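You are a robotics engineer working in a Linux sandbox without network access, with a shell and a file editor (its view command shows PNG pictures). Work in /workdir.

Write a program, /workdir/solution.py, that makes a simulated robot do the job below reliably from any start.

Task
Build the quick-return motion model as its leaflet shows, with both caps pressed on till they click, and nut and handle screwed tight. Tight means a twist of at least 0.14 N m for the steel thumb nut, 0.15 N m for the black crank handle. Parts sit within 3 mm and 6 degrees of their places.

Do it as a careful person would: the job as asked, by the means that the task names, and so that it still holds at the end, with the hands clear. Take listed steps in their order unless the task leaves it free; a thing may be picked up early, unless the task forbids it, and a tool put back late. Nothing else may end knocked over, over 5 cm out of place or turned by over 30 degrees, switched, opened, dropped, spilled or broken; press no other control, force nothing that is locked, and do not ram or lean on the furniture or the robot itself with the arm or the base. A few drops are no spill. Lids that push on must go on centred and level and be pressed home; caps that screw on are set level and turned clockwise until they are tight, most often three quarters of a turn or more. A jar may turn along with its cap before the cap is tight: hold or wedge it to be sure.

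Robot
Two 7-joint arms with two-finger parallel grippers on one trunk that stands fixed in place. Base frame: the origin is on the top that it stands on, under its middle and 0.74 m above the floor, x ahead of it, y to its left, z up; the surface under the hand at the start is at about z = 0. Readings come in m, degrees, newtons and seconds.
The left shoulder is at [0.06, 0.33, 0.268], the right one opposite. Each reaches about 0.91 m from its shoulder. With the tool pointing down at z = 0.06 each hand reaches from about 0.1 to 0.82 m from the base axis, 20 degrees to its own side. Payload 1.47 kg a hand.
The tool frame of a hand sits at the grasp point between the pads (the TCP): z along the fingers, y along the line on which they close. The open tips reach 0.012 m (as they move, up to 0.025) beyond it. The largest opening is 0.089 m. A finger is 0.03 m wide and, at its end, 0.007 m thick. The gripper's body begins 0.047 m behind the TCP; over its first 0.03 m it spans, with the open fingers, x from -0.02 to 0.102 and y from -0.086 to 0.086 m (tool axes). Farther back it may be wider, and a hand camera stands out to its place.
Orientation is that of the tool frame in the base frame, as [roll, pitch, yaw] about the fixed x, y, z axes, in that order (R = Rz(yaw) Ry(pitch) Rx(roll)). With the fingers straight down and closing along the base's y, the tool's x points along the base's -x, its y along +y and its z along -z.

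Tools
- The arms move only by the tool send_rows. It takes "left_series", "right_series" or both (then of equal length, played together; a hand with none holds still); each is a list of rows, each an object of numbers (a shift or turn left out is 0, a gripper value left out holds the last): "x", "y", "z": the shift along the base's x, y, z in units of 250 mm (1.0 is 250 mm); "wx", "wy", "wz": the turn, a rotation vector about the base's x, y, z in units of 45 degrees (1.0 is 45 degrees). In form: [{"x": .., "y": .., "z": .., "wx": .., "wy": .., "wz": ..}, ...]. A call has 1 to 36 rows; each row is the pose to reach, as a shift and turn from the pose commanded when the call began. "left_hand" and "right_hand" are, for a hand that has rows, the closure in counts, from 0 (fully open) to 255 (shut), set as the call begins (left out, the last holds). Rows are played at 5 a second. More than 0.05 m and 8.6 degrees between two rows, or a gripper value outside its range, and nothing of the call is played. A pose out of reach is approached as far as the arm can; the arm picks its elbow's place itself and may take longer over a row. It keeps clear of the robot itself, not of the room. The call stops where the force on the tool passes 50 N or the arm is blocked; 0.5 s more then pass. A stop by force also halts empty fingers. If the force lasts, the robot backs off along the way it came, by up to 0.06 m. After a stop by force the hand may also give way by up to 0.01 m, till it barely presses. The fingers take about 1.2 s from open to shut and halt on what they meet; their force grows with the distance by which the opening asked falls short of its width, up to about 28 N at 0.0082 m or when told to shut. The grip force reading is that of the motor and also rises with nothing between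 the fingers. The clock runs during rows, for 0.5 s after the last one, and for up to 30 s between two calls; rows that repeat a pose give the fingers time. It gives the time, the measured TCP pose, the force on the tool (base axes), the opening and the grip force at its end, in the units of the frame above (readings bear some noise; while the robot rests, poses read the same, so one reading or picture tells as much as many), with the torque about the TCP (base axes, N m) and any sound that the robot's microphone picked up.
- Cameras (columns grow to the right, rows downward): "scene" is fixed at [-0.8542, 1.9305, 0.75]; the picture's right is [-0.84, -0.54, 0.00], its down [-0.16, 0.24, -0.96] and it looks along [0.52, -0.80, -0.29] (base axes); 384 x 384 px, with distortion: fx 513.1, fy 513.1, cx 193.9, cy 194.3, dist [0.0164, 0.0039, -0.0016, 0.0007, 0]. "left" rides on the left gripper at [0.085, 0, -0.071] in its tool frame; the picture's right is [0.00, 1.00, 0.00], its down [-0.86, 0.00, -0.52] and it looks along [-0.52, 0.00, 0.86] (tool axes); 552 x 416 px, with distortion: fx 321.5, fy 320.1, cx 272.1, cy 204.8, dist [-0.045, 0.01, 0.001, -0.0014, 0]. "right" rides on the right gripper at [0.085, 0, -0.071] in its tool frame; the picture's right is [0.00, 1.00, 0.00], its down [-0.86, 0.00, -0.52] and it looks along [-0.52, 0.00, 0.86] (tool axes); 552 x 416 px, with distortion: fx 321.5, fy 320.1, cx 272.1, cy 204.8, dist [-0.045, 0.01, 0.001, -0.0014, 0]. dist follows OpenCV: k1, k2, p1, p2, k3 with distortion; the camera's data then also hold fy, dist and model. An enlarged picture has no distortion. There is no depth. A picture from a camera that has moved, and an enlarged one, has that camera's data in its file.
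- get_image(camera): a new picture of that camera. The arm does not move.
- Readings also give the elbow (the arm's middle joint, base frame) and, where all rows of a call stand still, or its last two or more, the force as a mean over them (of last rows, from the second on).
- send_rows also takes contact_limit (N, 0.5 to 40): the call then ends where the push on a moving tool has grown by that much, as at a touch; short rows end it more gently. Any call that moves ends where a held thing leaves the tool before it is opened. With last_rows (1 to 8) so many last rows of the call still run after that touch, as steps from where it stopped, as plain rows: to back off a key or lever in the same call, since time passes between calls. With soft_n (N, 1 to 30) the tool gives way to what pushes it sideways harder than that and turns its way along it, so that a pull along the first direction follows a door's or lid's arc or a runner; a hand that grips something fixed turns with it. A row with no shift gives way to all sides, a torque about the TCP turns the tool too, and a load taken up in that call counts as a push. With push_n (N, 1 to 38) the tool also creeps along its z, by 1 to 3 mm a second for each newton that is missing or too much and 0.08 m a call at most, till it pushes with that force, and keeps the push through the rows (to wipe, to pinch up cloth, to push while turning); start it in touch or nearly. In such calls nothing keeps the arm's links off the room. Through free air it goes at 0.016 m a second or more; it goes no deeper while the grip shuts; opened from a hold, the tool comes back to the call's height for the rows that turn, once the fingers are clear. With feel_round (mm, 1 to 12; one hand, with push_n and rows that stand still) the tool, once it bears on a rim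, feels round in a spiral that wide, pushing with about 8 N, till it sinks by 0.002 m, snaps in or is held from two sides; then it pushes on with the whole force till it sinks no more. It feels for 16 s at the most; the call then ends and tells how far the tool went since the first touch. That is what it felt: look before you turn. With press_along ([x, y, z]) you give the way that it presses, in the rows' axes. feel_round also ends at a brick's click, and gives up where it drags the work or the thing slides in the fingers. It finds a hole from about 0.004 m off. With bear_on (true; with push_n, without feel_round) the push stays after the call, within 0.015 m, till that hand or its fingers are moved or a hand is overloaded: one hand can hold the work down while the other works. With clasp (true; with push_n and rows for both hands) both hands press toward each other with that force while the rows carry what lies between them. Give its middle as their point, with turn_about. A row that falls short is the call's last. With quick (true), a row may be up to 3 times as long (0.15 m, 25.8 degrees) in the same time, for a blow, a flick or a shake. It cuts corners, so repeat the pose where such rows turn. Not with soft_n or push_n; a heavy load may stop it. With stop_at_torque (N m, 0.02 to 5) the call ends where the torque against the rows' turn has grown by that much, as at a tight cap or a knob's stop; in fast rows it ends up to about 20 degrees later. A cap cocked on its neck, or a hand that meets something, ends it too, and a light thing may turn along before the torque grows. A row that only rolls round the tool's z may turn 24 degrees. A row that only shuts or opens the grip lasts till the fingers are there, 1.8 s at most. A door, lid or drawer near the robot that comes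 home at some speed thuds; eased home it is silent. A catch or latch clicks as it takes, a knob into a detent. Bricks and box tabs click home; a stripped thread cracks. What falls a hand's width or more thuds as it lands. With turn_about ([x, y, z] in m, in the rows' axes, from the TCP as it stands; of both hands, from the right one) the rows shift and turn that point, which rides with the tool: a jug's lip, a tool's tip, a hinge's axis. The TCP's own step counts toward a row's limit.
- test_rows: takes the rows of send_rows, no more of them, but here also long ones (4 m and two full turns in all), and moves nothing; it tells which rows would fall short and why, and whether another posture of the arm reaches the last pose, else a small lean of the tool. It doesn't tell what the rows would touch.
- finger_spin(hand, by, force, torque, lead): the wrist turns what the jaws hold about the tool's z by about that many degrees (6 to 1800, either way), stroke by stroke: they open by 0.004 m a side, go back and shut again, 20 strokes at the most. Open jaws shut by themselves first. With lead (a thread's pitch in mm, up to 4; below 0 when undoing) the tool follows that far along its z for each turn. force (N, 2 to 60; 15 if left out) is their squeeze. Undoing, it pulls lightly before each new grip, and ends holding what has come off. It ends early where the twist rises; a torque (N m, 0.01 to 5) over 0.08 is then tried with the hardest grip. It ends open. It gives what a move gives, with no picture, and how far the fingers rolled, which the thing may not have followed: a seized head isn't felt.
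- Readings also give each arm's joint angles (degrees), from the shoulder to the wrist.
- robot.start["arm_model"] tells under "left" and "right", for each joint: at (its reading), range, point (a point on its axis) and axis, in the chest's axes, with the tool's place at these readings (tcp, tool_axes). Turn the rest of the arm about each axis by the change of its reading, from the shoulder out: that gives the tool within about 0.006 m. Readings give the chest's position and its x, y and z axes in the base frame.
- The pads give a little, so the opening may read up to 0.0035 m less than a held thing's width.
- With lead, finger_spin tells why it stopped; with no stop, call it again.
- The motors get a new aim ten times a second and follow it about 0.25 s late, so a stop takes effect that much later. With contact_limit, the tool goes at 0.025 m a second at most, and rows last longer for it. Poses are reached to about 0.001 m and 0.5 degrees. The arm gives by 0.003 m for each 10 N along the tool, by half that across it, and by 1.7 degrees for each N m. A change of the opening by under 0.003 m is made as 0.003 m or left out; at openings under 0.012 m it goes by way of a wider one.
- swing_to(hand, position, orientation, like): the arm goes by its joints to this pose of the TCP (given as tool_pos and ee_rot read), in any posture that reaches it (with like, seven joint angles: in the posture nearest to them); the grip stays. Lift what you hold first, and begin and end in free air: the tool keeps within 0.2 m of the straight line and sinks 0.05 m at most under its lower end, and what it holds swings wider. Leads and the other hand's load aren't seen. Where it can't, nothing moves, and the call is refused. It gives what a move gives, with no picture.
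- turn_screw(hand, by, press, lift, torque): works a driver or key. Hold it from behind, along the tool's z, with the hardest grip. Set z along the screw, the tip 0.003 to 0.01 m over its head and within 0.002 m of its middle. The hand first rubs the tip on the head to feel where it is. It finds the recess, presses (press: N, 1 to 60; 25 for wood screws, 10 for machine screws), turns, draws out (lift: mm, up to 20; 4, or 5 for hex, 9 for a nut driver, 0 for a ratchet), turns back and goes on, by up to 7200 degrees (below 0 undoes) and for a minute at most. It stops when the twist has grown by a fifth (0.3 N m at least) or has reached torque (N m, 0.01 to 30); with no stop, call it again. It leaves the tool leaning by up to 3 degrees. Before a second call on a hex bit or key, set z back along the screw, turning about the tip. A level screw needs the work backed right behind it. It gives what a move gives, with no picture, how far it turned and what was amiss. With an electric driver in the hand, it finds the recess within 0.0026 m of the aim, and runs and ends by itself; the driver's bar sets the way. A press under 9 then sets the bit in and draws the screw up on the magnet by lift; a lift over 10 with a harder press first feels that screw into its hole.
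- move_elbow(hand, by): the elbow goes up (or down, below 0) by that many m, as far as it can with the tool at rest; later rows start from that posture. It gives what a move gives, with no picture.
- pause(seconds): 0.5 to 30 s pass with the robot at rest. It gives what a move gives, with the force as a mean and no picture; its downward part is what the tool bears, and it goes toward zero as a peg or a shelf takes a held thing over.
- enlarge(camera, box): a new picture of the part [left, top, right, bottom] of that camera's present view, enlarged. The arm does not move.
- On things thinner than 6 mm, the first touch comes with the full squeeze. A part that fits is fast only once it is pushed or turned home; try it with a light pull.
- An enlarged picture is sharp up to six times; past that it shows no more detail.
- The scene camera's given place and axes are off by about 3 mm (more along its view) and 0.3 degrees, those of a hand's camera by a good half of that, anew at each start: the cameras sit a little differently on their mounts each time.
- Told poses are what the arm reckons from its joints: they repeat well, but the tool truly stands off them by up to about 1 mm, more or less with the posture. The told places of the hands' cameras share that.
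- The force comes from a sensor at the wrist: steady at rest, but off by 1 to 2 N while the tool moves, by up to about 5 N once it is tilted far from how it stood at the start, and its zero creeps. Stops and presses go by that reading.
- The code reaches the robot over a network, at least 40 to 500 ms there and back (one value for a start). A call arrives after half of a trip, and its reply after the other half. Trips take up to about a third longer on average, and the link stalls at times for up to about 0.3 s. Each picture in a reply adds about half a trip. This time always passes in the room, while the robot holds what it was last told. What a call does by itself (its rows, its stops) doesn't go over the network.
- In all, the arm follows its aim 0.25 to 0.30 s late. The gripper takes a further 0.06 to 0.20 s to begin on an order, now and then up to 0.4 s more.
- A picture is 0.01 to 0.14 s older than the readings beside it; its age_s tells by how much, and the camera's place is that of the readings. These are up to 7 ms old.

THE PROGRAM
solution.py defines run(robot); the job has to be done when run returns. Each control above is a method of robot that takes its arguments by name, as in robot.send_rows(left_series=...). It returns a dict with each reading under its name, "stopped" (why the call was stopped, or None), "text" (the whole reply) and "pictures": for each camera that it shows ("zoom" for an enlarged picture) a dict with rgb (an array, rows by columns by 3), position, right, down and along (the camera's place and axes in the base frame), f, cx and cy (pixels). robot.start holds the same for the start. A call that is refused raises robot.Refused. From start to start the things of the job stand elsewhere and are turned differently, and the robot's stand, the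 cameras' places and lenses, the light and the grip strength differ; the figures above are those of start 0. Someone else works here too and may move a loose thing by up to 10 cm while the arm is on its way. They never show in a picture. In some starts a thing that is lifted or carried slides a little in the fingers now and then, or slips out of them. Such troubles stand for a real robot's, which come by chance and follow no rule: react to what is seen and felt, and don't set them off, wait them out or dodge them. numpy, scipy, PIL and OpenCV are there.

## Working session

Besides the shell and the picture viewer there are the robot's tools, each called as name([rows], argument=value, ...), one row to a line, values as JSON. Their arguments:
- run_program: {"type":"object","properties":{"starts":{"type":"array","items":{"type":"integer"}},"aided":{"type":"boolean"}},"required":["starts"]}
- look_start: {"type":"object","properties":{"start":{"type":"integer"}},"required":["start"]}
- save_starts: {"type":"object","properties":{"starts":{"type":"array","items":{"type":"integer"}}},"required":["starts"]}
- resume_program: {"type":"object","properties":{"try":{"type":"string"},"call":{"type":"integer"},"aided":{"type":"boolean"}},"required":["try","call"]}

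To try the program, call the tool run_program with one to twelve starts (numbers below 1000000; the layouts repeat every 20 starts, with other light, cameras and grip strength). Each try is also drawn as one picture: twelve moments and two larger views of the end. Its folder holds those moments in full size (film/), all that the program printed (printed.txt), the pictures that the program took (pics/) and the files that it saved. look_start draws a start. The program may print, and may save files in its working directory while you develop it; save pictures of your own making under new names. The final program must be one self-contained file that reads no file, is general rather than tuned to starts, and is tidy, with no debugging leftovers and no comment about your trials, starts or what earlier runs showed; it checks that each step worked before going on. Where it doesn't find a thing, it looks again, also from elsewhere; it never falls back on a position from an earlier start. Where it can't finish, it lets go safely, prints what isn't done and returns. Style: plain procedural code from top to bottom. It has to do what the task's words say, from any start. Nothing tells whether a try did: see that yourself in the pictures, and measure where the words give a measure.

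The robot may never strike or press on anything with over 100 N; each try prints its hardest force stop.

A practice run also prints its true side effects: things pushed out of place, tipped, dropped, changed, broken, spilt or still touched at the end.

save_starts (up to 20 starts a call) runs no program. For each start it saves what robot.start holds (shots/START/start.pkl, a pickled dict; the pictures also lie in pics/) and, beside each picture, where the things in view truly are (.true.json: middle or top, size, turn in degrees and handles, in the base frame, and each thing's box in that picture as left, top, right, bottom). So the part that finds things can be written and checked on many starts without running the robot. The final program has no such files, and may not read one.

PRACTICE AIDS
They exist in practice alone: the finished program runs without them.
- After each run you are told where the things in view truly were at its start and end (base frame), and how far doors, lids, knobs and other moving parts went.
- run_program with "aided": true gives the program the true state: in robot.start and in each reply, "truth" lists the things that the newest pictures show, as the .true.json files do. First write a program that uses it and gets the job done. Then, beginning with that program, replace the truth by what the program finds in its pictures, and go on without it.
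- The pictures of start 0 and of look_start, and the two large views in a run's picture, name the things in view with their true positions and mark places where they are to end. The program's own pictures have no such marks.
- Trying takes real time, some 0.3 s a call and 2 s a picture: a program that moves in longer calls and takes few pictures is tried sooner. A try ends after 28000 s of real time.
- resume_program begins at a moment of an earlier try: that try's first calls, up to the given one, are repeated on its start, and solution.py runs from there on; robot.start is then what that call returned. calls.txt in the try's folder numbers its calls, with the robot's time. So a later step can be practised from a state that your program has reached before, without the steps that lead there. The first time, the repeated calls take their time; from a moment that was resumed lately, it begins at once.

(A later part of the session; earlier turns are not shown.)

```bash
cd /workdir; cat src/60_grasp.py src/70_job.py
```

```text
# ---------------------------------------------------------------- choosing grasps

HOVER, SPARE = 45.0, 20.0
BACK = pose((0, 0, -HOVER))
OPENINGS = ((18, 3.0, 0.0), (11, 1.5, 0.5), (7, 0.3, 1.3))


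def tilt_of(frame):
    """How far a thing leans from upright."""
    return angle_between(frame[:3, 2], Z)


def lean_of(tool):
    """How far the tool leans from pointing down."""
    return 180 - tilt_of(tool)


def grasps_of(kind):
    """Ways to hold such a thing: the tool's poses in its frame, the widths between the pads and the costs."""
    if kind.grasps is None:
        sideways = (0,) if kind in (NUT, HANDLE) else (0, -5, 5, -9, 9)
        offsets = np.array(list(itertools.product(sideways, [0], (-2.5, -1, 0.5, 1.5, 2.5, 3.5, 4.5, 6, 8, 11, 14))))
        frames, widths, costs = [], [], []
        for face, side, pitch in itertools.product(kind.grips, (0, 180), range(0, 360, 15)):
            axes = pointing_down(side, pitch)
            spots = (face.spots @ axes)[None] + offsets[:, None] * (1, 1, -1)
            cover = (ramp(np.abs(spots[..., 0]), 15.7, 13.7) * ramp(spots[..., 2], -0.7, -2.7)).mean(1)
            for offset, share in zip(offsets[cover > 0.25], cover[cover > 0.25]):
                frames.append(face.frame @ pose(axes @ (-offset[0], 0, offset[2] - finger_tip(face.width)), axes))
                widths.append(face.width)
                costs.append(face.cost + 2 * (1 - share) + abs(offset[0]) / 15 + abs(offset[2] - 7) / 30)
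        kind.grasps = np.array(frames), np.array(widths), np.array(costs)
    return kind.grasps


def bearing_pose(cell, angle, height):
    """The pose of a hand whose shut fingers stand so high over the slotted arm, beside its pivot."""
    arm = next(thing for thing in cell.things if thing.kind is ARM)
    return pose(place(arm.pose, (24, 0, 8 + finger_tip(0) + height)), pointing_down(heading(arm.pose[:3, 0]) + angle))


def bearing_postures(cell, hand):
    """The joint angles with which the hand can bear on the slotted arm, by the angle that it makes with the arm."""
    postures = {angle: reach(cell, hand, bearing_pose(cell, angle, 0), 0, stops=[(bearing_pose(cell, angle, HOVER), OPEN)])
                for angle in range(0, 360, 45)}
    return {angle: joints for angle, joints in postures.items() if joints is not None}


def steadying(hand, joints, helper, postures):
    """The angle of the helper's bearing posture that leaves most room for the hand's posture, or None."""
    gaps = {angle: arms_gap(hand, joints, helper, bearing) for angle, bearing in postures.items()}
    return max((angle for angle in gaps if gaps[angle] > APART + 12), default=None,
               key=lambda angle: min(gaps[angle], 90) - abs(postures[angle][6]) / 10)


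def reach_checker(cell):
    """A test of whether a hand can work at a pose, which doesn't try poses close to one that it has turned down."""
    refused, bearings = set(), functools.cache(lambda helper: bearing_postures(cell, helper))

    def can_reach(hand, tool, width, seat=None):
        feet = [np.zeros(2)] + [arm.points[0, :2] for arm in cell.hands]
        grain, helper = 25 if np.linalg.norm(feet - tool[:2, 3], axis=1).min() > 200 else 4, other_hand(cell, hand)
        key = (hand.name, seat is None, *np.round(tool[:3, 3] / grain), *np.round(tool[:3, :2].ravel() * 8))
        if key not in refused:
            stops = [(shifted(tool, HOVER * Z), width), (tool @ BACK, OPEN if seat is None else width)]
            joints = reach(cell, hand, tool, width, 7, 0 if seat is None else SPARE, stops)
            if joints is None or (seat is not None and seat.hold_down and not helper.bearing
                                  and steadying(hand, joints, helper, bearings(helper)) is None):
                refused.add(key)
        return key not in refused

    return can_reach


def wrist_cost(hand, tool):
    """How awkward the tool's direction is for the arm."""
    outward = unit((tool[:3, 3] - hand.points[0]) * (1, 1, 0))
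    far = np.linalg.norm(place(tool, (0, 0, -247)) - hand.points[0])
    return angle_between(tool[:3, 0] * (1, 1, 0), outward) / 250 + lean_of(tool) / 40 + max(far - 480, 0) / 300


def seating(hand, kind, in_hand, width, seat, around, can_reach):
    """The best way to bring a part that is held like this to its seat, or None; a tight fit of the hand costs more.

    It tells how the part is turned (alike) and how far above the seat the fingers have to let go (short).
    """
    def has_room(tool, rise, margin):
        return hand_gap(around, shifted(tool, rise * Z), width + seat.release, margin) > 0.7

    tools, best = [seat.pose @ alike @ inverse(in_hand) for alike in kind.alike], None
    for cost, number in sorted((wrist_cost(hand, tool), i) for i, tool in enumerate(tools) if lean_of(tool) < seat.lean):
        if best is not None and best.cost < cost + 0.2:
            break
        short = bisect.bisect(range(seat.short + 1), False, key=lambda rise: has_room(tools[number], rise, 0.3))
        if short <= seat.short:
            cost += 0.2 * short + (not has_room(tools[number], short + 2, 1.5))
            if (best is None or cost < best.cost) and can_reach(hand, tools[number], width + seat.release, seat):
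                best = Record(cost=cost, alike=kind.alike[number], short=short)
    return best


def clutter_map(cell, things):
    """A tree of the points, seen from above, that are taken by the things, the leaflet and the robot's feet."""
    feet = [arc(hand.points[0], 110, 0, 360, 60) for hand in cell.hands] + [arc((0, 0), 100, 0, 360, 60)]
    leaflet = place(cell.leaflet, np.linspace(-1, 1, 80)[:, None] * cell.leaflet_reach * Y)
    return cKDTree(np.vstack([surroundings(things).points[:, :2], leaflet[:, :2], *feet]))


def free_spot(cell, thing):
    """The point near the motion board that has the most room for the thing, away from where it was put in vain."""
    others = [other for other in standing(cell) if other is not thing]
    points = np.array(list(itertools.product(range(230, 461, 10), cell.middle + np.arange(-430, 431, 10), [0])), float)
    points[:, 2] = floor_under(others, points)
    room = clutter_map(cell, others).query(points[:, :2])[0] - (thing.kind.model.radius - 15)
    merit = np.minimum(room, 60) + 5 * np.minimum(room - 20, 0)
    merit -= np.abs(points[:, 1] - cell.middle) / 25 + np.abs(points[:, 0] - 370) / 15
    merit -= sum(40 * (np.linalg.norm(points - spot, axis=1) < 150) for spot in cell.spots[:-1])
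    spans = np.array([np.linalg.norm((points - hand.points[0])[:, :2], axis=1) for hand in cell.hands])
    return points[np.argmax(merit - 1000 * ((points[:, 2] > TRAY_TOP) | (spans.max(0) > 720) | (spans.min(0) < 250)))]


def laying(hand, kind, in_hand, width, tilt, spot, around, can_reach):
    """The best way to put a part that is held like this down on the spot so that it comes to rest at the tilt."""
    outward, ways = unit((spot - hand.points[0]) * (1, 1, 0)), []
    for lean in range(-45, 66, 5):
        axes = pointing_down(0, lean) @ in_hand[:3, :3]
        off = abs(angle_between(axes[:, 2], Z) - tilt)
        if off < 26:
            tool = pose(-pointing_down(0, lean) @ place(in_hand, kind.model.centre), pointing_down(0, lean))
            part = place(tool @ in_hand, kind.cloud)[:, 2].min()
            fingers = place(tool, box_corners(hand_boxes(round(width))))[..., 2].min() + 1.6 * abs(np.sin(np.radians(2 * lean)))
            fall = max(0.0, part - fingers + 1)
            for yaw in heading(outward) + np.arange(-150, 151, 30) if fall < 6 else ():
                turned = pose(spot + Z * (fall - part), turn(Z, yaw)) @ tool
                awkward = angle_between((turned @ in_hand)[:3, 2], -outward) / 120 if tilt else 0
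                ways.append(Record(cost=off / 20 + fall / 3 + awkward + wrist_cost(hand, turned), tool=turned))
    return next((way for way in sorted(ways, key=lambda way: way.cost)[:25]
                 if hand_gap(around, shifted(way.tool, 4 * Z), width + 12, 2) > 1.5 and can_reach(hand, way.tool, width + 12)),
                None)


def offering(hand, kind, in_hand, width, can_reach):
    """The best way to hold a part out by one end, upright, for the other hand to take; or None."""
    if place(in_hand, kind.model.centre)[0] > -35:
        return None
    tools = [pose((x, 0, 200), turn(Z, yaw)) @ alike @ inverse(in_hand)
             for x in (380, 340) for yaw in (0, 20, -20, 40, -40) for alike in kind.alike]
    ways = [Record(cost=angle_between(tool[:3, 2], unit(tool[:3, 3] - hand.points[0]) - hand.outward * Y) / 60, tool=tool)
            for tool in tools]
    return next((way for way in sorted(ways, key=lambda way: way.cost)[:12] if can_reach(hand, way.tool, width)), None)


def opening_for(thing, frame, width, around, tier):
    """Whether the hand can come in and close on the thing with the opening and the margin of the tier."""
    extra, margin, _ = OPENINGS[tier]
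    own, tool = place(inverse(frame), thing.kind.cloud), thing.pose @ frame
    return (hand_gap(around, tool, width) > 1.2
            and all(hand_gap(around, tool @ pose((0, 0, -back)), width + extra, margin) > 1.2 for back in (0, 15, 35))
            and box_gaps(hand_boxes(round(width + 2)), own).min() > 0.2)


def choose_grasp(cell, thing, usable, purpose, can_reach):
    """The cheapest grasp among the usable ones; purpose(hand, in_hand, width) gives what comes of it, or None."""
    frames, widths, costs = grasps_of(thing.kind)
    tools = thing.pose @ frames
    numbers = np.flatnonzero(usable & (tools[:, 2, 2] < -0.35) & (np.abs(tools[:, 2, 1]) < 0.72))
    around = surroundings([other for other in standing(cell) if other is not thing], middle_of(thing))
    options = sorted((costs[i] + wrist_cost(hand, tools[i]) + 0.5 * hand.fumbles, i, side) for i in numbers
                     for side, hand in enumerate(cell.hands)
                     if hand.load is None and not hand.bearing and np.linalg.norm(tools[i, :3, 3] - hand.points[0]) < 820)
    best, least, sequels = None, 0.0, {}
    for cost, i, side in options:
        if best is not None and cost + least > best.cost - 0.1:
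            break
        hand, in_hand = cell.hands[side], inverse(frames[i])
        key = (side, *np.round(in_hand[:3, 0 if thing.kind.spins else 2:].ravel(), 2))
        if sequels.get(key, True) is None or not opening_for(thing, frames[i], widths[i], around, len(OPENINGS) - 1):
            continue
        extra, _, penalty = next(OPENINGS[tier] for tier in range(len(OPENINGS))
                                 if opening_for(thing, frames[i], widths[i], around, tier))
        if (best is None or cost + penalty + least < best.cost) and can_reach(hand, tools[i], widths[i] + extra):
            sequel = sequels[key] = sequels.get(key) or purpose(hand, in_hand, widths[i])
            if sequel is not None and (best is None or cost + penalty + sequel.cost < best.cost):
                least = 0.5 * sequel.cost
                best = Record(cost=cost + penalty + sequel.cost, hand=hand, frame=frames[i], width=widths[i],
                              opening=widths[i] + extra)
    return best


def next_rest(kind, frame):
    """The tilt at which to put a part down that can't go to its seat as it lies."""
    tilt = min(tilt_of(frame), 180 - tilt_of(frame)) if kind.flips else tilt_of(frame)
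    return 90 if tilt > 125 or (kind is PIN and tilt > 45) else 0


def plan_pick(cell, thing, seat):
    """A grasp that lets the part go to its seat, or be put down in a better way, or be handed over, or be taken to
    where there is more room."""
    def laid_at(tilt):
        return lambda hand, *held: laying(hand, kind, *held, tilt, spot, at_spot, can_reach)

    kind, can_reach = thing.kind, reach_checker(cell)
    others = [other for other in standing(cell) if other is not thing]
    frames, spot, better = grasps_of(kind)[0], free_spot(cell, thing), next_rest(kind, thing.pose)
    pitch = np.degrees(np.arccos(np.clip(np.abs(frames[:, 2, 2]) if kind.flips else -frames[:, 2, 2], -1, 1)))
    by_faces = np.abs(frames[:, 2, 1]) > 0.5
    at_seat, at_spot = surroundings(others, seat.pose[:3, 3]), surroundings(others, spot)
    astray = np.linalg.norm([spot, *cell.spots] - middle_of(thing), axis=1).min() > 60
    for usable, purpose in ((pitch < seat.lean, lambda hand, *held: seating(hand, kind, *held, seat, at_seat, can_reach)),
                            (~by_faces & (np.abs(pitch - better) < 91), laid_at(better)),
                            (by_faces, lambda hand, *held: offering(hand, kind, *held, can_reach)),
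                            (astray, laid_at(90 * round(tilt_of(thing.pose) / 90)))):
        plan = choose_grasp(cell, thing, usable, purpose, can_reach)
        if plan is not None:
            return plan
    return None


# ---------------------------------------------------------------- the seats on the motion board

def placed(cell, kind):
    return [thing for thing in cell.things if thing.placed and thing.kind is kind]


def seat_of(cell, kind, number):
    """Where the part belongs, as things now stand.

    marks: the points that decide the place; bases: the parts that carry them; depth: how far the part goes down
    from the first touch; lean: how far the tool may lean; short: how far the part may slide down by itself;
    proud: how high it stands till it is made fast; play: how far it may lie off along its own axes;
    sag, slant: how much lower and how far turned it may look while it is loose;
    entry, cant: the shift and turn with which it is first set on; hold_down: the force that steadies the slotted arm;
    release: how far the fingers open to let go.
    """
    def seat(at, level, angle, marks, depth, bases=(), **special):
        usual = dict(lean=32, short=2, proud=0, play=(0, 0, 0), sag=0, slant=5, entry=np.zeros(3), cant=np.eye(3),
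                     hold_down=0, release=6)
        return Record(pose=cell.board.pose @ pose((*at, level), turn(Z, angle)), depth=depth, **usual | special,
                      marks=place(cell.board.pose, [(*spot, z) for spot, z in marks]),
                      bases=[thing for base in bases for thing in placed(cell, base)])

    def spot_on(base, point):
        return place(inverse(cell.board.pose) @ placed(cell, base)[0].pose, point)[:2]

    on_board, fastener = cell.board.pose[:3, :2], dict(lean=8, short=0, play=(5, 5, 0), slant=10)
    if kind is WHEEL:
        return seat(AXLE, WHEEL_LEVEL, 90, [(AXLE, 33), (TIMING_HOLE, BOARD_TOP)], 16)
    if kind is PIN:
        hole = spot_on(WHEEL, (-33, 0, 8))
        return seat(TIMING_HOLE, 8, 0, [(hole, 27), (AXLE, 37)], 19, [WHEEL], lean=47, short=13,
                    entry=on_board @ (hole - TIMING_HOLE))
    if kind is RAIL:
        x = RAIL_TRACKS[number]
        return seat((x, RAIL_MIDDLE), BOARD_TOP, 90, [((x, RAIL_MIDDLE + y), 26) for y in (-48, 48)], 12)
    if kind is DOUBLE_ARROW:
        pegs = [(np.add(ARROW_PLACE, (0, y)), 23) for y in (-22, 22)]
< truncated lines 259-318 >
...all(shift):
        poses, merits = {thing: shifted(thing.pose, shift) for thing in built}, []
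        for thing in [cell.board] + bases:
            others = [(other.kind.model, poses[other]) for other in built if other is not thing and other.placed]
            merit, frame = fit_built(thing, poses[thing], views, others)
            change = frame @ inverse(poses[thing])
            poses.update({other: change @ poses[other] for other in (built if thing is cell.board else [thing])})
            merits.append(merit)
        return merits[1:] or merits, poses

    merits, poses = fit_all(np.zeros(3))
    if np.mean(merits) < 0.45:
        merits, poses = max([(merits, poses)] + [fit_all(shift) for shift in (3 * X, -3 * X, 3 * Y, -3 * Y)],
                            key=lambda fit: np.mean(fit[0]))
    if min(merits) > 0.28:
        for thing, frame in poses.items():
            thing.pose = frame
    elif len(bases) > 1 and bases[-1] is cell.latest and merits[0] > 0.45:
        cell.latest.placed = False
    return min(merits) > 0.28


def views_of_seat(cell, hand, tool, marks, margin):
    """Two pictures of the marks from poses near the given one of the tool."""
    ahead, options = unit(tool[:3, 0] * (1, 1, 0)), []
    points = (marks[:, None] + 6 * np.array([X, -X, Y, -Y, Z / 2, -Z])).reshape(-1, 3)
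    for x, y, z in itertools.product(range(-75, 76, 25), (0, -25, 25, -45, 45, -70, 70), (20, 45, 75)):
        stop = shifted(tool, x * ahead + y * np.cross(Z, ahead) + z * Z)
        options.append((1.5 * share_in_view(hand, stop, points) - np.linalg.norm((x, y, z)) / 300, hand, stop))
    return two_views(cell, options, marks, margin, 4.5)


def find_board_again(cell):
    x, y = cell.board.pose[:2, 3]
    for spots in ([(x + 50, y - 90, 0), (x + 50, y + 90, 0)], [(380, cell.middle + y, 20) for y in (-250, 0, 250)]):
        if find_board(cell, overviews(cell, spots)):
            return True
    return False


# ---------------------------------------------------------------- fitting the parts

FASTENERS, TIGHT, PITCH = (CAP, NUT, HANDLE), 0.22, 1.0


def seating_now(cell, hand, seat):
    """The way to seat the part as it is held, with more leeway than when the grasp was chosen."""
    seat = Record(**{**vars(seat), "short": seat.short + 2, "lean": seat.lean + 6})
    return seating(hand, hand.load.kind, hand.in_hand, hand.grip_width, seat,
                   surroundings(standing(cell), seat.pose[:3, 3]), reach_checker(cell))


def canted(seat, tool):
    return turned_about(tool, seat.pose[:3, 3], seat.cant)


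def line_up(cell, hand, number):
    """Brings the held part to just above its seat; gives the seat and the tool's pose at it, or None."""
    def tool_at_seat():
        return seat.pose @ way.alike @ inverse(hand.in_hand)

    kind = hand.load.kind
    seat = seat_of(cell, kind, number)
    way = seating_now(cell, hand, seat)
    if way is None:
        return None
    views = views_of_seat(cell, hand, shifted(tool_at_seat(), seat.depth * Z), seat.marks, 24)
    if len(views) < 2:
        return None
    if not refit_assembly(cell, seat.bases, views):
        find_board_again(cell)
        return None
    seat = seat_of(cell, kind, number)
    above = seat.entry + (seat.depth + 5) * Z
    if not travel(cell, hand, shifted(tool_at_seat(), above + 10 * Z), tool_at_seat()):
        return None
    measure_load(cell, hand)
    way = seating_now(cell, hand, seat)
    if way is None:
        return None
    tool, seat.short = tool_at_seat(), way.short
    if turn_size(tool[:3, :3] @ hand.tool[:3, :3].T) > 3 and not travel(cell, hand, shifted(tool, above + 10 * Z), tool):
        return None
    return (seat, tool) if adjust(cell, hand, shifted(canted(seat, tool), above)) else None


def wiggle(cell, hand, angle):
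    """Turns the held part a little about its axis and back, pressing it lightly down."""
    axes, middle = hand.tool[:3, :3], place(hand.tool @ hand.in_hand, (0, 0, 0))
    move(cell, hand, turned_about(hand.tool, middle, turn(Z, angle)), 1, push_n=3, press_along=[0, 0, -1],
         stop_at_torque=0.08)
    move(cell, hand, turned_about(hand.tool, middle, axes @ hand.tool[:3, :3].T), 1, rest=8, push_n=4,
         press_along=[0, 0, -1])


def set_in(cell, hand, seat, tool):
    """Starts a part that has two things to join: it enters the one that can move, and draws it into line with the other."""
    if advance(cell, hand, shifted(canted(seat, tool), seat.entry + 13 * Z), -Z, 20, 6) > 2:
        return False
    adjust(cell, hand, shifted(canted(seat, tool), 13 * Z))
    if hand.load.kind is LINK:
        if advance(cell, hand, shifted(canted(seat, tool), 8 * Z), -Z, 20, 6) > 1.5:
            return False
        adjust(cell, hand, shifted(tool, 8 * Z))
    return True


def slide_on(cell, hand, seat, tool):
    """Lowers the held part onto its seat, feeling for it if it catches; tells whether it went on.

    The pins that take the link and the caps give way to feeling, so for them a fresh look is tried first.
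    """
    def height():
        return hand.tool[2, 3] - tool[2, 3] - seat.short - seat.proud

    kind = hand.load.kind
    if (kind is LINK or np.linalg.norm(seat.entry) > 0.4) and not set_in(cell, hand, seat, tool):
        return False
    advance(cell, hand, shifted(tool, (seat.short - 2) * Z), -Z, 30, 5)
    for _ in range(2):
        if height() > 2:
            press(cell, hand, 10, 10)
        if height() > 3 and (kind not in (LINK, CAP) or cell.misses > 1):
            press(cell, hand, 10, 1, feel_round=3)
    for angle in (8, -8) if kind is BLOCK else ():
        if -0.5 < height() < 4:
            wiggle(cell, hand, angle)
    return height() < 2.5


def steady_arm(cell, hand, seat):
    """Has the other hand bear on the slotted arm beside its pivot, so that it can't tip when its far end is pressed."""
    helper, way = other_hand(cell, hand), seating_now(cell, hand, seat)
    joints = reach(cell, hand, seat.pose @ way.alike @ inverse(hand.in_hand), hand.width, spare=SPARE)
    angle = None if joints is None else steadying(hand, joints, helper, bearing_postures(cell, helper))
    if angle is None or not travel(cell, helper, bearing_pose(cell, angle, HOVER), bearing_pose(cell, angle, 0), 1):
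        return False
    if not refit_assembly(cell, [], [look(cell, helper, place(cell.board.pose, [(*PIVOT, 40)]), 50, 3.5)]):
        find_board_again(cell)
        return False
    set_fingers(cell, helper, 0)
    helper.bearing = True
    if not adjust(cell, helper, bearing_pose(cell, angle, 30)):
        return False
    advance(cell, helper, bearing_pose(cell, angle, -2), -Z, 14, 8)
    for force in (8, 15, 22, 27, 31, 34):
        if force <= seat.hold_down:
            bear_down(cell, helper, force)
    return abs(helper.tool[2, 3] - bearing_pose(cell, angle, 0)[2, 3]) < 3 and helper.force[2] > seat.hold_down - 8


def press_on(cell, hand, seat):
    """Presses on the top of a cap with the finger tips till it clicks; tells whether it did."""
    top = pose(place(seat.pose, (0, 0, 13)) + finger_tip(0) * Z, pointing_down(heading(hand.tool[:3, 0])))
    move(cell, hand, shifted(hand.tool, 28 * Z), 5)
    set_fingers(cell, hand, 0)
    if adjust(cell, hand, shifted(top, 10 * Z)):
        hand.bearing = True
        advance(cell, hand, shifted(top, -2 * Z), -Z, 14, 4)
        for force in (8, 12, 16, 20, 24, 28, 31, 34, 37):
            if "snap" not in cell.heard:
                bear_down(cell, hand, force)
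    return "snap" in cell.heard


def screw_on(cell, hand, level):
    """Turns the held nut or handle down to about the level of the tool; tells whether it got tight."""
    release(hand)
    for _ in range(6):
        reply = take_readings(cell, cell.robot.finger_spin(hand=hand.name, by=1800, force=25, torque=TIGHT, lead=PITCH))
        if reply["stopped"] or hand.tool[2, 3] < level - 3:
            return "torque" in str(reply["stopped"])
    return False


def true_pose(cell, thing, frame, views):
    """The pose of a part on the model that the views bear out best, from the given one upward, and its merit."""
    model = thing.kind.model
    others = [(other.kind.model, other.pose) for other in standing(cell) if other.placed and other is not thing]
    guesses = [shifted(frame, rise * Z) for rise in (0, 4, 8, 13)]
    if model.radius > 30:
        guesses += [turned_about(frame, place(frame, (end, *model.centre[1:])), turn(frame[:3, 1], side * 450 / model.radius))
                    for end, side in zip(model.bounds[:, 0], (-0.5, 0.5))]
    guesses += [frame @ pose(x * X) for x in (-7, -3.5, 3.5, 7) if thing.kind is RAM]
    fits = [refine(model, guess, views, (2, 1, 0.5, 0.3), others, belief(guess, (2, 2, 2), (2, 2, 3))) for guess in guesses]
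    merits = [support(model, fit, views, others).edges - 0.03 * (number > 0) for number, fit in enumerate(fits)]
    return fits[np.argmax(merits)], max(merits)


def check_seated(cell, hand, thing, seat):
    """Looks whether the part sits on its seat, and notes where it is; one that felt tight has the benefit of the doubt."""
    kind = thing.kind
    views = views_of_seat(cell, hand, shifted(hand.tool, -45 * Z), place(seat.pose, kind.cloud[::len(kind.cloud) // 9]), 8)
    thing.pose, merit = true_pose(cell, thing, seat.pose, views) if len(views) == 2 else (seat.pose, 0)
    if merit < 0.3:
        thing.pose = seat.pose
        return kind in FASTENERS
    if not sits_on(seat, thing, 2.8):
        return False
    frame = nearest_place(seat, thing.pose)
    others = [(other.kind.model, other.pose) for other in standing(cell) if other.placed]
    thing.pose = refine(kind.model, frame, views, (2, 1, 0.5, 0.3), others, belief(frame, (1.5, 1.5, 0.1), (0.1, 0.1, 2)))
    return True


def attach(cell, hand, number):
    """Puts the held part on, makes it fast and lets go; gives its seat, or None if it didn't go on."""
    kind, aim = hand.load.kind, line_up(cell, hand, number)
    if aim is None:
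        return None
    seat, tool = aim
    cell.heard = ""
    if not slide_on(cell, hand, seat, tool) and "snap" not in cell.heard:
        cell.misses += 1
        move(cell, hand, shifted(hand.tool, (seat.depth + 20) * Z), 4)
        measure_load(cell, hand)
        return None
    seat.fast = kind not in (NUT, HANDLE) or screw_on(cell, hand, tool[2, 3])
    let_go(cell, hand, hand.grip_width + seat.release)
    if kind is CAP:
        seat.fast = press_on(cell, hand, seat)
    lift_off(cell, hand)
    return seat


def install(cell, hand, number):
    """Fits the held part, with the other hand's help where it is needed, and notes whether it sits as it should."""
    thing, helper = hand.load, other_hand(cell, hand)
    seat = seat_of(cell, thing.kind, number)
    seat = attach(cell, hand, number) if not seat.hold_down or steady_arm(cell, hand, seat) else None
    if helper.bearing:
        lift_off(cell, helper)
    if seat is not None and seat.fast:
        thing.pose = seat.pose
        thing.placed = thing.kind is CAP or check_seated(cell, hand, thing, seat)


def fetch(cell, thing, seat):
    """Finds the part and picks it up, or shifts it if it can't be picked up; tells whether there is still hope."""
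    if not locate(cell, thing):
        return False
    kind, frame = thing.kind, nearest_place(seat, thing.pose)
    if kind not in FASTENERS and sits_on(seat, thing, 2.2):
        thing.pose, thing.placed = frame, True
        return True
    plan = plan_pick(cell, thing, seat)
    if not cell.cramped and (plan is None or plan.hand.fumbles) and \
            min(np.linalg.norm((middle_of(thing) - hand.points[0])[:2]) for hand in cell.hands) < 260:
        cell.cramped = True
        plan = plan_pick(cell, thing, seat)
    if plan is None:
        return shove(cell, thing)
    if not grip(cell, thing, plan):
        plan.hand.fumbles += 1
        return True
    if kind in (NUT, HANDLE) and same_pose(kind, thing.pose, frame, 7, 15):
        take_readings(cell, cell.robot.finger_spin(hand=plan.hand.name, by=-1800, force=40, lead=-PITCH))
    lift(cell, plan.hand)
    return True


def next_move(cell, thing, number):
    """Does what the part's state calls for; tells whether there is still hope of fitting it."""
    hand, seat = holder_of(cell, thing), seat_of(cell, thing.kind, number)
    busy = next((arm for arm in cell.hands if arm.load not in (None, thing)), None)
    if busy is not None:
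        put_down(cell, busy)
    elif hand is None:
        return fetch(cell, thing, seat)
    elif seating_now(cell, hand, seat) is not None:
        install(cell, hand, number)
    elif abs(hand.in_hand[1, 2]) < 0.5 or not hand_over(cell, hand, seat):
        put_down(cell, hand)
    return True


STEPS = ((WHEEL, 0), (PIN, 0), (ARM, 0), (BLOCK, 0), (RAIL, 0), (RAIL, 1), (RAM, 0), (LINK, 0), (CAP, 0), (CAP, 1),
         (HANDLE, 0), (NUT, 0), (DOUBLE_ARROW, 0), (CURVED_ARROW, 0))


def open_steps(cell):
    """The steps of the leaflet that are still to do, in its order."""
    return [(kind, number) for kind, number in STEPS if len(placed(cell, kind)) <= number]


def fit_part(cell, kind, number):
    """Fetches a part of the kind and fits it, trying again after a mishap; tells whether the work can go on."""
    thing = min((thing for thing in cell.things if thing.kind is kind and not thing.placed),
                key=lambda thing: thing.pose is None)
    cell.misses, cell.spots, cell.cramped = 0, [], False
    for hand in cell.hands:
        hand.fumbles = 0
    for attempt in range(24):
        for hand in cell.hands if attempt % 6 == 0 else ():
            hand.shunned.clear()
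        try:
            if not next_move(cell, thing, number):
                break
        except Slip as slip:
            clear_after_slip(cell, *slip.args)
        except cell.robot.Refused:
            continue
        if (kind, number) not in open_steps(cell)[:1]:
            cell.latest = thing if thing.placed else None
            return True
    return False


def clear_away(cell):
    """Puts down what a hand still holds, and takes both hands back from the work."""
    for hand in sorted(cell.hands, key=lambda hand: not hand.bearing):
        hand.shunned.clear()
        with contextlib.suppress(Slip, cell.robot.Refused):
            if hand.bearing:
                lift_off(cell, hand)
            for _ in range(4):
                if hand.load is not None:
                    put_down(cell, hand)
            for goal in parking_poses(hand):
                if travel(cell, hand, goal):
                    break


def run(robot):
    cell = new_cell(robot)
    if take_stock(cell):
        for _ in range(len(STEPS) + 6):
            if not open_steps(cell) or not fit_part(cell, *open_steps(cell)[0]):
                break
    clear_away(cell)
    if open_steps(cell):
        print("Not fitted:", ", ".join(kind.name for kind, _ in open_steps(cell)))
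    else:
        print("The model is built: both caps clicked, and the nut and the handle are tight.")
```

```bash
cd /workdir; cat src/40_arm.py src/45_travel.py
```

```text
# ---------------------------------------------------------------- the arms and the room

OPEN, APART = 88.9, 24.0
LENS = np.array([85.0, 0.0, -70.5])
SIGHT = unit([-0.517, 0.0, 0.856])
MAST = np.array([[(-110, -50, -9), (50, 50, 52)], [(-110, -38, 52), (38, 38, 91)], [(-110, -22, 91), (69, 22, 105)],
                 [(-220, -25, 105), (12, 25, 900)]], float)
MAST_BAR = np.array(list(itertools.product((17, 30, 43, 56, 69), range(-22, 23, 11), (91, 105))), float)
CORNERS = np.array(list(itertools.product((False, True), repeat=3)))


class Slip(Exception):
    """A part has left the fingers unasked."""


def pointing_down(yaw, lean=0.0):
    """Tool axes with the camera on the side given by yaw; a positive lean turns the camera's view downward."""
    return turn(Z, yaw) @ turn(Y, -lean) @ np.diag([1.0, -1.0, -1.0])


def finger_tip(width):
    """How far the finger tips reach beyond the tool point at this opening."""
    return np.sqrt(55.0 ** 2 - (width / 2 - 9) ** 2) - 29.5


@functools.cache
def hand_boxes(width):
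    """The hand as boxes (low corner, high corner) in the tool's frame; the first two are the pads."""
    tip, gap = finger_tip(width), width / 2
    finger = [[(-15.5, gap, tip - 40), (15.5, gap + 7, tip)],
              [(-8, gap + 7, tip - 42), (8, gap + 14, tip - 9)],
              [(-14, gap, tip - 55), (14, gap + 22, tip - 39)],
              [(-7, 30, -88), (7, 54 + 0.38 * width, tip - 52)]]
    boxes = [np.sort(np.array(box, float) * (1, side, 1), axis=0) for box in finger for side in (1, -1)]
    return np.array(boxes + [[(-25, -52, -80), (25, 52, -46)], [(-38, -52, -175), (38, 52, -80)],
                             [(-56, -17, -119), (-28, 17, -81)], [(76, -13, -99), (112, 13, -63)],
                             [(30, -6, -124), (80, 6, -86)]])


def box_corners(boxes):
    return np.where(CORNERS, boxes[..., 1:, :], boxes[..., :1, :])


def box_gaps(boxes, points):
    """The distance from each point to the nearest box; negative inside one."""
    beyond = np.maximum(boxes[:, None, 0] - points, points - boxes[:, None, 1])
    return (np.linalg.norm(np.maximum(beyond, 0), axis=2) + np.minimum(beyond.max(2), 0)).min(0)


def new_hand(name, start):
    chain, chest = start["arm_model"][name], np.array(start["chest position"]) * 1000
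    return Record(name=name, zero=np.array(chain["at"]), limits=np.array(chain["range"]), axes=unit(chain["axis"]),
                  points=np.array(chain["point"]) * 1000 + chest, outward=1 if name == "left" else -1,
                  home=pose(np.array(chain["tcp"]) * 1000 + chest,
                            Rotation.from_matrix(np.transpose(chain["tool_axes"])).as_matrix()),
                  focal=start["pictures"][name]["f"],
                  centre=(start["pictures"][name]["cx"], start["pictures"][name]["cy"]), load=None, tint=np.ones(3),
                  calibrated=False, bearing=False, shunned=[], fumbles=0,
                  mount=pose(LENS, np.c_[Y, np.cross(SIGHT, Y), SIGHT]))


def other_hand(cell, hand):
    return cell.hands[hand is cell.hands[0]]


def release(hand):
    """Counts the held part as left where it is."""
    if hand.load is not None:
        hand.load.pose, hand.load = hand.tool @ hand.in_hand, None


def take_readings(cell, reply):
    for hand in cell.hands:
        hand.tool = pose(np.array(reply[hand.name + "_tool_pos"]) * 1000,
                         Rotation.from_euler("xyz", reply[hand.name + "_ee_rot"], degrees=True).as_matrix())
        hand.joints = np.array(reply[hand.name + "_joint angles"])
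        hand.width = reply[hand.name + "_gripper_width"] * 1000
        hand.force = np.array(reply[hand.name + "_contact_force"])
        hand.moment = np.array(reply[hand.name + "_moment"])
    cell.heard += str(reply.get("heard", ""))
    for hand in cell.hands:
        if hand.load is not None and abs(hand.width - hand.squeezed) > 4:
            thing = hand.load
            release(hand)
            raise Slip(thing)
    return reply


def arm_chain(hand, joints):
    """The tool's pose, and a point on and the direction of each joint's axis."""
    links = np.tile(np.eye(4), (7, 1, 1))
    links[:, :3, :3] = turn(hand.axes, joints - hand.zero)
    links[:, :3, 3] = hand.points - np.einsum("kij,kj->ki", links[:, :3, :3], hand.points)
    links = np.array(list(itertools.accumulate(links, np.matmul)))
    return (links[-1] @ hand.home, np.einsum("kij,kj->ki", links[:, :3, :3], hand.points) + links[:, :3, 3],
            np.einsum("kij,kj->ki", links[:, :3, :3], hand.axes))


def rough_posture(hand, goal, twist=0.0, over=False):
    """A first guess at the joint angles, with the upper arm twisted as given and the wrist turned over or not."""
    bearing = -hand.outward * heading(place(goal, (0, 0, -247)) - hand.points[0])
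    roll = bearing + hand.outward * heading(goal[:3, 0] - goal[:3, 2] * goal[2, 0])
    return np.array([bearing - 0.8 * twist, 0, twist, *((160, 150, -30, roll + 180) if over else (110, 0, 70, roll))])


def posture(hand, goal, near, slack=6.0):
    """Joint angles near the given ones that reach the goal, slack within their limits, or None."""
    joints, moving = np.array(near, float), [0, 1, 3, 4, 5, 6]
    for _ in range(16):
        tool, points, axes = arm_chain(hand, joints)
        miss = np.append(goal[:3, 3] - tool[:3, 3], 300 * cv2.Rodrigues(goal[:3, :3] @ tool[:3, :3].T)[0])
        if np.linalg.norm(miss) < 0.3:
            joints = (joints + 180) % 360 - 180
            room = np.minimum(joints - hand.limits[:, 0], hand.limits[:, 1] - joints)
            return joints if room.min() > slack else None
        effect = np.vstack([np.einsum("kij,kj->ik", cross_matrix(axes), tool[:3, 3] - points), 300 * axes.T])[:, moving]
        step = np.degrees(np.linalg.solve(effect.T @ effect + 60 * np.eye(6), effect.T @ miss))
        joints[moving] += step / max(1, np.abs(step).max() / 25)
    return None


def arm_balls(hand, joints):
    """Centres and radii of balls that fill the arm from the shoulder to the gripper, and the tool's pose."""
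    tool, points, _ = arm_chain(hand, joints)
    spine = np.array([points[1], points[2], points[3], points[4], points[6], place(tool, (0, 0, -110))])
    centres, index, _ = spread(spine[:-1], spine[1:], 40)
    return centres, np.array([85.0, 80.0, 80.0, 60.0, 52.0])[index], tool


def hand_points(hand, tool, width):
    """Corners of the hand and points of what it holds."""
    points = box_corners(hand_boxes(round(width))).reshape(-1, 3)
    if hand.load is not None:
        points = np.vstack([points, place(hand.in_hand, hand.load.kind.cloud[::25])])
    return place(tool, points)


def room_gap(cell, hand, joints, width):
    """How far the arm stays from the table and the things on it, the walls, the shelf, the mast and the arms' bases."""
    centres, radii, tool = arm_balls(hand, joints)
    extras = hand_points(hand, tool, width)
    points, sizes = np.vstack([centres, extras]), np.r_[radii, np.zeros(len(extras))]
    walls = np.array([[(735, -2e3, -9), (2e3, 2e3, 2e3)], [(-2e3, -2e3, -9), (2e3, cell.wall, 2e3)],
                      [(490, -2e3, 640), (2e3, 2e3, 2e3)]])
    leaflet = np.array([[(0, -cell.leaflet_reach, 0), (150, cell.leaflet_reach, 300)]])
    gaps = np.min([box_gaps(walls, points), box_gaps(MAST, place(inverse(cell.mast), points)),
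                   box_gaps(leaflet, place(inverse(cell.leaflet @ pose(axes=turn(Y, LEAFLET_LEAN))), points)),
                   np.linalg.norm(points - other_hand(cell, hand).points[0], axis=1) - 112], axis=0)
    feet = np.array([arm.points[0] * (1, 1, 0) + (0, 0, z) for arm in cell.hands for z in range(20, 280, 40)])
    own = np.linalg.norm(points[len(centres) - 4:, None] - feet, axis=2).min(1) - 52 - sizes[len(centres) - 4:]
    bar = box_gaps(hand_boxes(round(width)), place(inverse(tool) @ cell.mast, MAST_BAR))
    low = centres[:, 2] - radii < 75
    things = [(box_gaps(thing.kind.model.bounds[None], place(inverse(thing.pose), centres[low])) - radii[low]).min()
              for thing in (standing(cell) if low.any() else ())]
    return min((gaps - sizes).min(), own.min(), bar.min(), (centres[:, 2] - radii).min() - 20, *things)


def arms_gap(hand, joints, other, other_joints):
    """How far the two arms beyond their shoulders, and what they hold, stay from each other."""
    balls = []
    for arm, angles in ((hand, joints), (other, other_joints)):
        centres, radii, tool = arm_balls(arm, angles)
        extras = hand_points(arm, tool, arm.width)[::3]
        balls.append((np.vstack([centres[3:], extras]), np.r_[np.minimum(radii[3:], 60), np.full(len(extras), 12.0)]))
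    (mine, my_radii), (theirs, their_radii) = balls
    return (np.linalg.norm(mine[:, None] - theirs, axis=2) - my_radii[:, None] - their_radii).min()


def is_close(hand, goal):
    return bool(np.linalg.norm((goal - hand.tool)[:3, 3]) < 160 and turn_size(goal[:3, :3] @ hand.tool[:3, :3].T) < 25)


def reach(cell, hand, goal, width, margin=6.0, spare=0.0, stops=()):
    """Joint angles for the goal that keep the margin from the room and let the wrist turn by spare, or None.

    The same posture has to serve at the stops nearby: rows of (tool pose, opening).
    Where the work is cramped against the arm's own base, the wrist may turn over.
    """
    def has_room(joints, opening):
        return (joints is not None and room_gap(cell, hand, joints, opening) > margin
                and not (other.bearing and arms_gap(hand, joints, other, other.joints) < APART))

    other, span = other_hand(cell, hand), np.linalg.norm(place(goal, (0, 0, -247)) - hand.points[0])
    if span > 720:
        return None
    wrists = (False, True) if cell.cramped and span < 260 else (False,)
    guesses = [rough_posture(hand, goal, twist, over) for over in wrists for twist in (0, 35, -35, 70, -70)]
    for guess in [hand.joints] * is_close(hand, goal) + guesses:
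        joints = posture(hand, goal, guess)
        if joints is None or abs(joints[6]) > 171 - spare or any(np.abs(joints - bad).max() < 8 for bad in hand.shunned):
            continue
        if has_room(joints, width) and all(has_room(posture(hand, stop, joints), opening) for stop, opening in stops):
            return joints
    return None


def rows_along(poses, origin):
    """Poses as rows of send_rows: shifts and turns from the origin."""
    rows = []
    for frame in poses:
        shift = (frame[:3, 3] - origin[:3, 3]) / 250
        rotation = Rotation.from_matrix(frame[:3, :3] @ origin[:3, :3].T).as_rotvec(degrees=True) / 45
        rows.append(dict(zip(("x", "y", "z", "wx", "wy", "wz"), map(float, np.r_[shift, rotation]))))
    return rows


def between(first, last, share):
    rotation = Rotation.from_matrix(last[:3, :3] @ first[:3, :3].T).as_rotvec()
    return pose(first[:3, 3] + share * (last[:3, 3] - first[:3, 3]),
                Rotation.from_rotvec(share * rotation).as_matrix() @ first[:3, :3])


def move(cell, hand, goal, step=30.0, width=None, rest=0, **options):
    """Moves the tool in a straight line, step mm a row; the fingers go to the width as it starts."""
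    origin = hand.tool
    count = max(np.linalg.norm(goal[:3, 3] - origin[:3, 3]) / step, turn_size(goal[:3, :3] @ origin[:3, :3].T) / min(step, 7))
    count = int(np.clip(np.ceil(count), 1, 36 - rest))
    rows = rows_along([between(origin, goal, (i + 1) / count) for i in range(count)] + [goal] * rest, origin)
    if width is not None:
        options[hand.name + "_hand"] = int(np.clip(round(255 * (1 - width / OPEN)), 0, 255))
    return take_readings(cell, cell.robot.send_rows(**{hand.name + "_series": rows}, **options))


def set_fingers(cell, hand, width):
    return move(cell, hand, hand.tool, width=width)


def swing(cell, hand, goal, joints):
    angles = Rotation.from_matrix(goal[:3, :3]).as_euler("xyz", degrees=True)
    return take_readings(cell, cell.robot.swing_to(hand=hand.name, position=(goal[:3, 3] / 1000).tolist(),
                                                   orientation=angles.tolist(), like=joints.tolist()))
# ---------------------------------------------------------------- getting about

ASIDE = ((0, 110, 70), (90, 60, 110), (40, 240, 140))
PARKING = ((400, 340, 320), (350, 500, 320), (220, 620, 320), (330, 340, 440), (60, 700, 330), (470, 400, 420))


def standing(cell):
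    """The things whose place is known and that no hand holds."""
    return [thing for thing in cell.things if thing.pose is not None and all(thing is not h.load for h in cell.hands)]


def surroundings(things, near=None):
    """What a hand must not touch, all or near a point: points on the things, and the boards as slabs."""
    points = np.vstack([np.zeros((0, 3))] + [place(thing.pose, thing.kind.cloud) for thing in things])
    return Record(points=points if near is None else points[np.linalg.norm(points - near, axis=1) < 190],
                  slabs=[(inverse(thing.pose), thing.kind.slab[None]) for thing in things if thing.kind.slab is not None])


def boxes_gap(around, frame, boxes):
    """How far boxes in the frame stay from the table and the surroundings; 10 stands for more."""
    corners = place(frame, box_corners(boxes).reshape(-1, 3))
    gap = min([10.0, corners[:, 2].min()] + [box_gaps(slab, place(back, corners)).min() for back, slab in around.slabs])
    points = place(inverse(frame), around.points[around.points[:, 2] > corners[:, 2].min() - gap])
    for group in (boxes[:6], boxes[6:]):
        if gap > 0 and len(group):
            near = points[((points > group[:, 0].min(0) - gap) & (points < group[:, 1].max(0) + gap)).all(1)]
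            gap = min(gap, box_gaps(group, near).min(initial=gap))
    return gap


def hand_gap(around, tool, width, margin=0.0):
    """How far the hand stays from the surroundings when it is grown sideways by the margin."""
    return boxes_gap(around, tool, hand_boxes(round(width)) + np.array([[-margin, -margin, 0], [margin, margin, 0]]))


def is_free(around, hand, tool, margin):
    """Whether the hand and what it holds keep the margin from the surroundings."""
    if hand.load is not None:
        frame, kind = tool @ hand.in_hand, hand.load.kind
        lowest = place(frame, kind.cloud[::10])[:, 2].min()
        points = place(inverse(frame), around.points[around.points[:, 2] > lowest - margin])
        if lowest < BOARD_TOP + margin or inside(kind.model.bodies, points, 2.9).any():
            return False
    return hand_gap(around, tool, hand.width) > margin


def steps_between(first, last):
    count = 2 + int(np.abs((last - first) * (1, 1, 1, 1, 0.5, 0.5, 0.5)).max() / 3)
    return np.linspace(first, last, count + 1)[1:]


def way_is_clear(cell, hand, around, first, last):
    """Whether the arm can go by its joints from one posture to the other, past the other arm if that has to stay."""
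    other, top = other_hand(cell, hand), around.points[:, 2].max(initial=60) + 20
    margin = min(4.0, room_gap(cell, hand, hand.joints, hand.width) - 1)
    for joints in steps_between(first, last):
        tool = arm_chain(hand, joints)[0]
        if room_gap(cell, hand, joints, hand.width) < margin or \
                (other.bearing and arms_gap(hand, joints, other, other.joints) < APART / 2) or \
                (hand_points(hand, tool, hand.width)[:, 2].min() < top and not is_free(around, hand, tool, 3)):
            return False
    return True


def detours(hand, tool, joints):
    """Stops above the pose and toward the arm's own side, in the same posture, as lists of (tool pose, joint angles)."""
    lowest = hand_points(hand, tool, hand.width)[:, 2].min()
    shifts = [(level - lowest) * Z for level in (110, 200, 290) if level > lowest + 10]
    vias = [shifted(tool, shift) for shift in shifts + [(x, y * hand.outward, z) for x, y, z in ASIDE]]
    stops = [(via, posture(hand, via, joints)) for via in vias]
    return [[]] + [[stop] for stop in stops if stop[1] is not None]


def routes(cell, hand, goal, joints):
    """Clear ways to the goal, the most direct first, as lists of (tool pose, joint angles)."""
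    around = surroundings(standing(cell))

    @functools.cache
    def is_clear(first, last):
        return way_is_clear(cell, hand, around, np.array(first), np.array(last))

    def ways():
        yield []
        leaves, comes = detours(hand, hand.tool, hand.joints), detours(hand, goal, joints)
        for i, k in sorted(itertools.product(range(len(leaves)), range(len(comes))), key=sum)[1:]:
            yield leaves[i] + comes[k]
        for (x, y, z), yaw in itertools.product(((370, 150, 260), (380, 300, 380)), (0, 70, -70)):
            station = pose((x, y * hand.outward, z), pointing_down(yaw))
            for leave, come in itertools.product(leaves[:3], comes[:3]):
                yield leave + [(station, posture(hand, station, rough_posture(hand, station)))] + come

    for vias in ways():
        postures = [hand.joints] + [angles for _, angles in vias] + [joints]
        if all(angles is not None for angles in postures) and \
                all(is_clear(tuple(a), tuple(b)) for a, b in zip(postures, postures[1:])):
            yield vias + [(goal, joints)]


def postures_along(hand, way):
    stops = [hand.joints] + [joints for _, joints in way]
    return [joints for a, b in zip(stops, stops[1:]) for joints in steps_between(a, b)[::-2]]


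def parking_poses(hand):
    return [pose((x, y * hand.outward, z), pointing_down(heading((x - 60, (y - 330) * hand.outward)))) for x, y, z in PARKING]


def back_away(cell, hand):
    """Shifts the tool a little, without turning it, to where its arm is farther from the other; tells whether it did."""
    other, around = other_hand(cell, hand), surroundings(standing(cell))

    def gap(joints):
        return arms_gap(hand, joints, other, other.joints)

    goals = [shifted(hand.tool, shift) for shift in itertools.product((-80, 0, 80), (-80, 0, 80), (0, 60))]
    stops = [(goal, posture(hand, goal, hand.joints)) for goal in goals]
    for goal, joints in sorted((stop for stop in stops if stop[1] is not None), key=lambda stop: -gap(stop[1])):
        if gap(joints) > gap(hand.joints) + 15 and min(map(gap, steps_between(hand.joints, joints))) > gap(hand.joints) - 3 \
                and way_is_clear(cell, hand, around, hand.joints, joints):
            return follow(cell, hand, [(goal, joints)])
    return False


def make_room(cell, hand, postures):
    """Parks the other arm if it is in the way of these postures; tells whether they are free."""
    other = other_hand(cell, hand)

    def gap(other_joints):
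        return min(arms_gap(hand, joints, other, other_joints) for joints in postures)

    if other.bearing or gap(other.joints) > 25:
        return True
    while arms_gap(hand, hand.joints, other, other.joints) < 90 and back_away(cell, other):
        continue
    stops = [(goal, reach(cell, other, goal, other.width, margin=20)) for goal in parking_poses(other)]
    stops = [(min(gap(joints), 70), goal, joints) for goal, joints in stops if joints is not None]
    for room, goal, joints in sorted(stops, key=lambda stop: -stop[0]):
        for way in itertools.islice(routes(cell, other, goal, joints), 12 * (room > 25)):
            if min(arms_gap(other, angles, hand, hand.joints) for angles in postures_along(other, way)) > \
                    min(15, arms_gap(other, other.joints, hand, hand.joints) - 3) and follow(cell, other, way):
                return True
    return False


def follow(cell, hand, way):
    """Swings the arm from stop to stop; a short leg that it won't swing is gone gently in a straight line."""
    for goal, joints in way:
        try:
            stopped = swing(cell, hand, goal, joints)["stopped"]
        except cell.robot.Refused:
            stopped = (not is_close(hand, goal) or np.abs(joints - hand.joints)[:4].max() > 40
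                       or move(cell, hand, goal, 5, contact_limit=8)["stopped"])
        if stopped:
            return False
    return np.linalg.norm(hand.tool[:3, 3] - way[-1][0][:3, 3]) < 5


def travel(cell, hand, goal, final=None, width=None):
    """Takes the tool to the goal through free air; tells whether it got there. A posture that fails is shunned.

    The posture suits the final pose, if one is given, to which the tool is to go on with that width of opening.
    """
    final, stops = (goal, []) if final is None else (final, [(goal, hand.width)])
    for _ in range(3):
        joints, began = reach(cell, hand, final, width or hand.width, stops=stops), hand.joints
        if joints is None:
            break
        for way in itertools.islice(routes(cell, hand, goal, posture(hand, goal, joints)), 6):
            if make_room(cell, hand, postures_along(hand, way)) and follow(cell, hand, way):
                return True
            if np.abs(hand.joints - began).max() > 1:
                break
        hand.shunned.append(joints)
    return False
```

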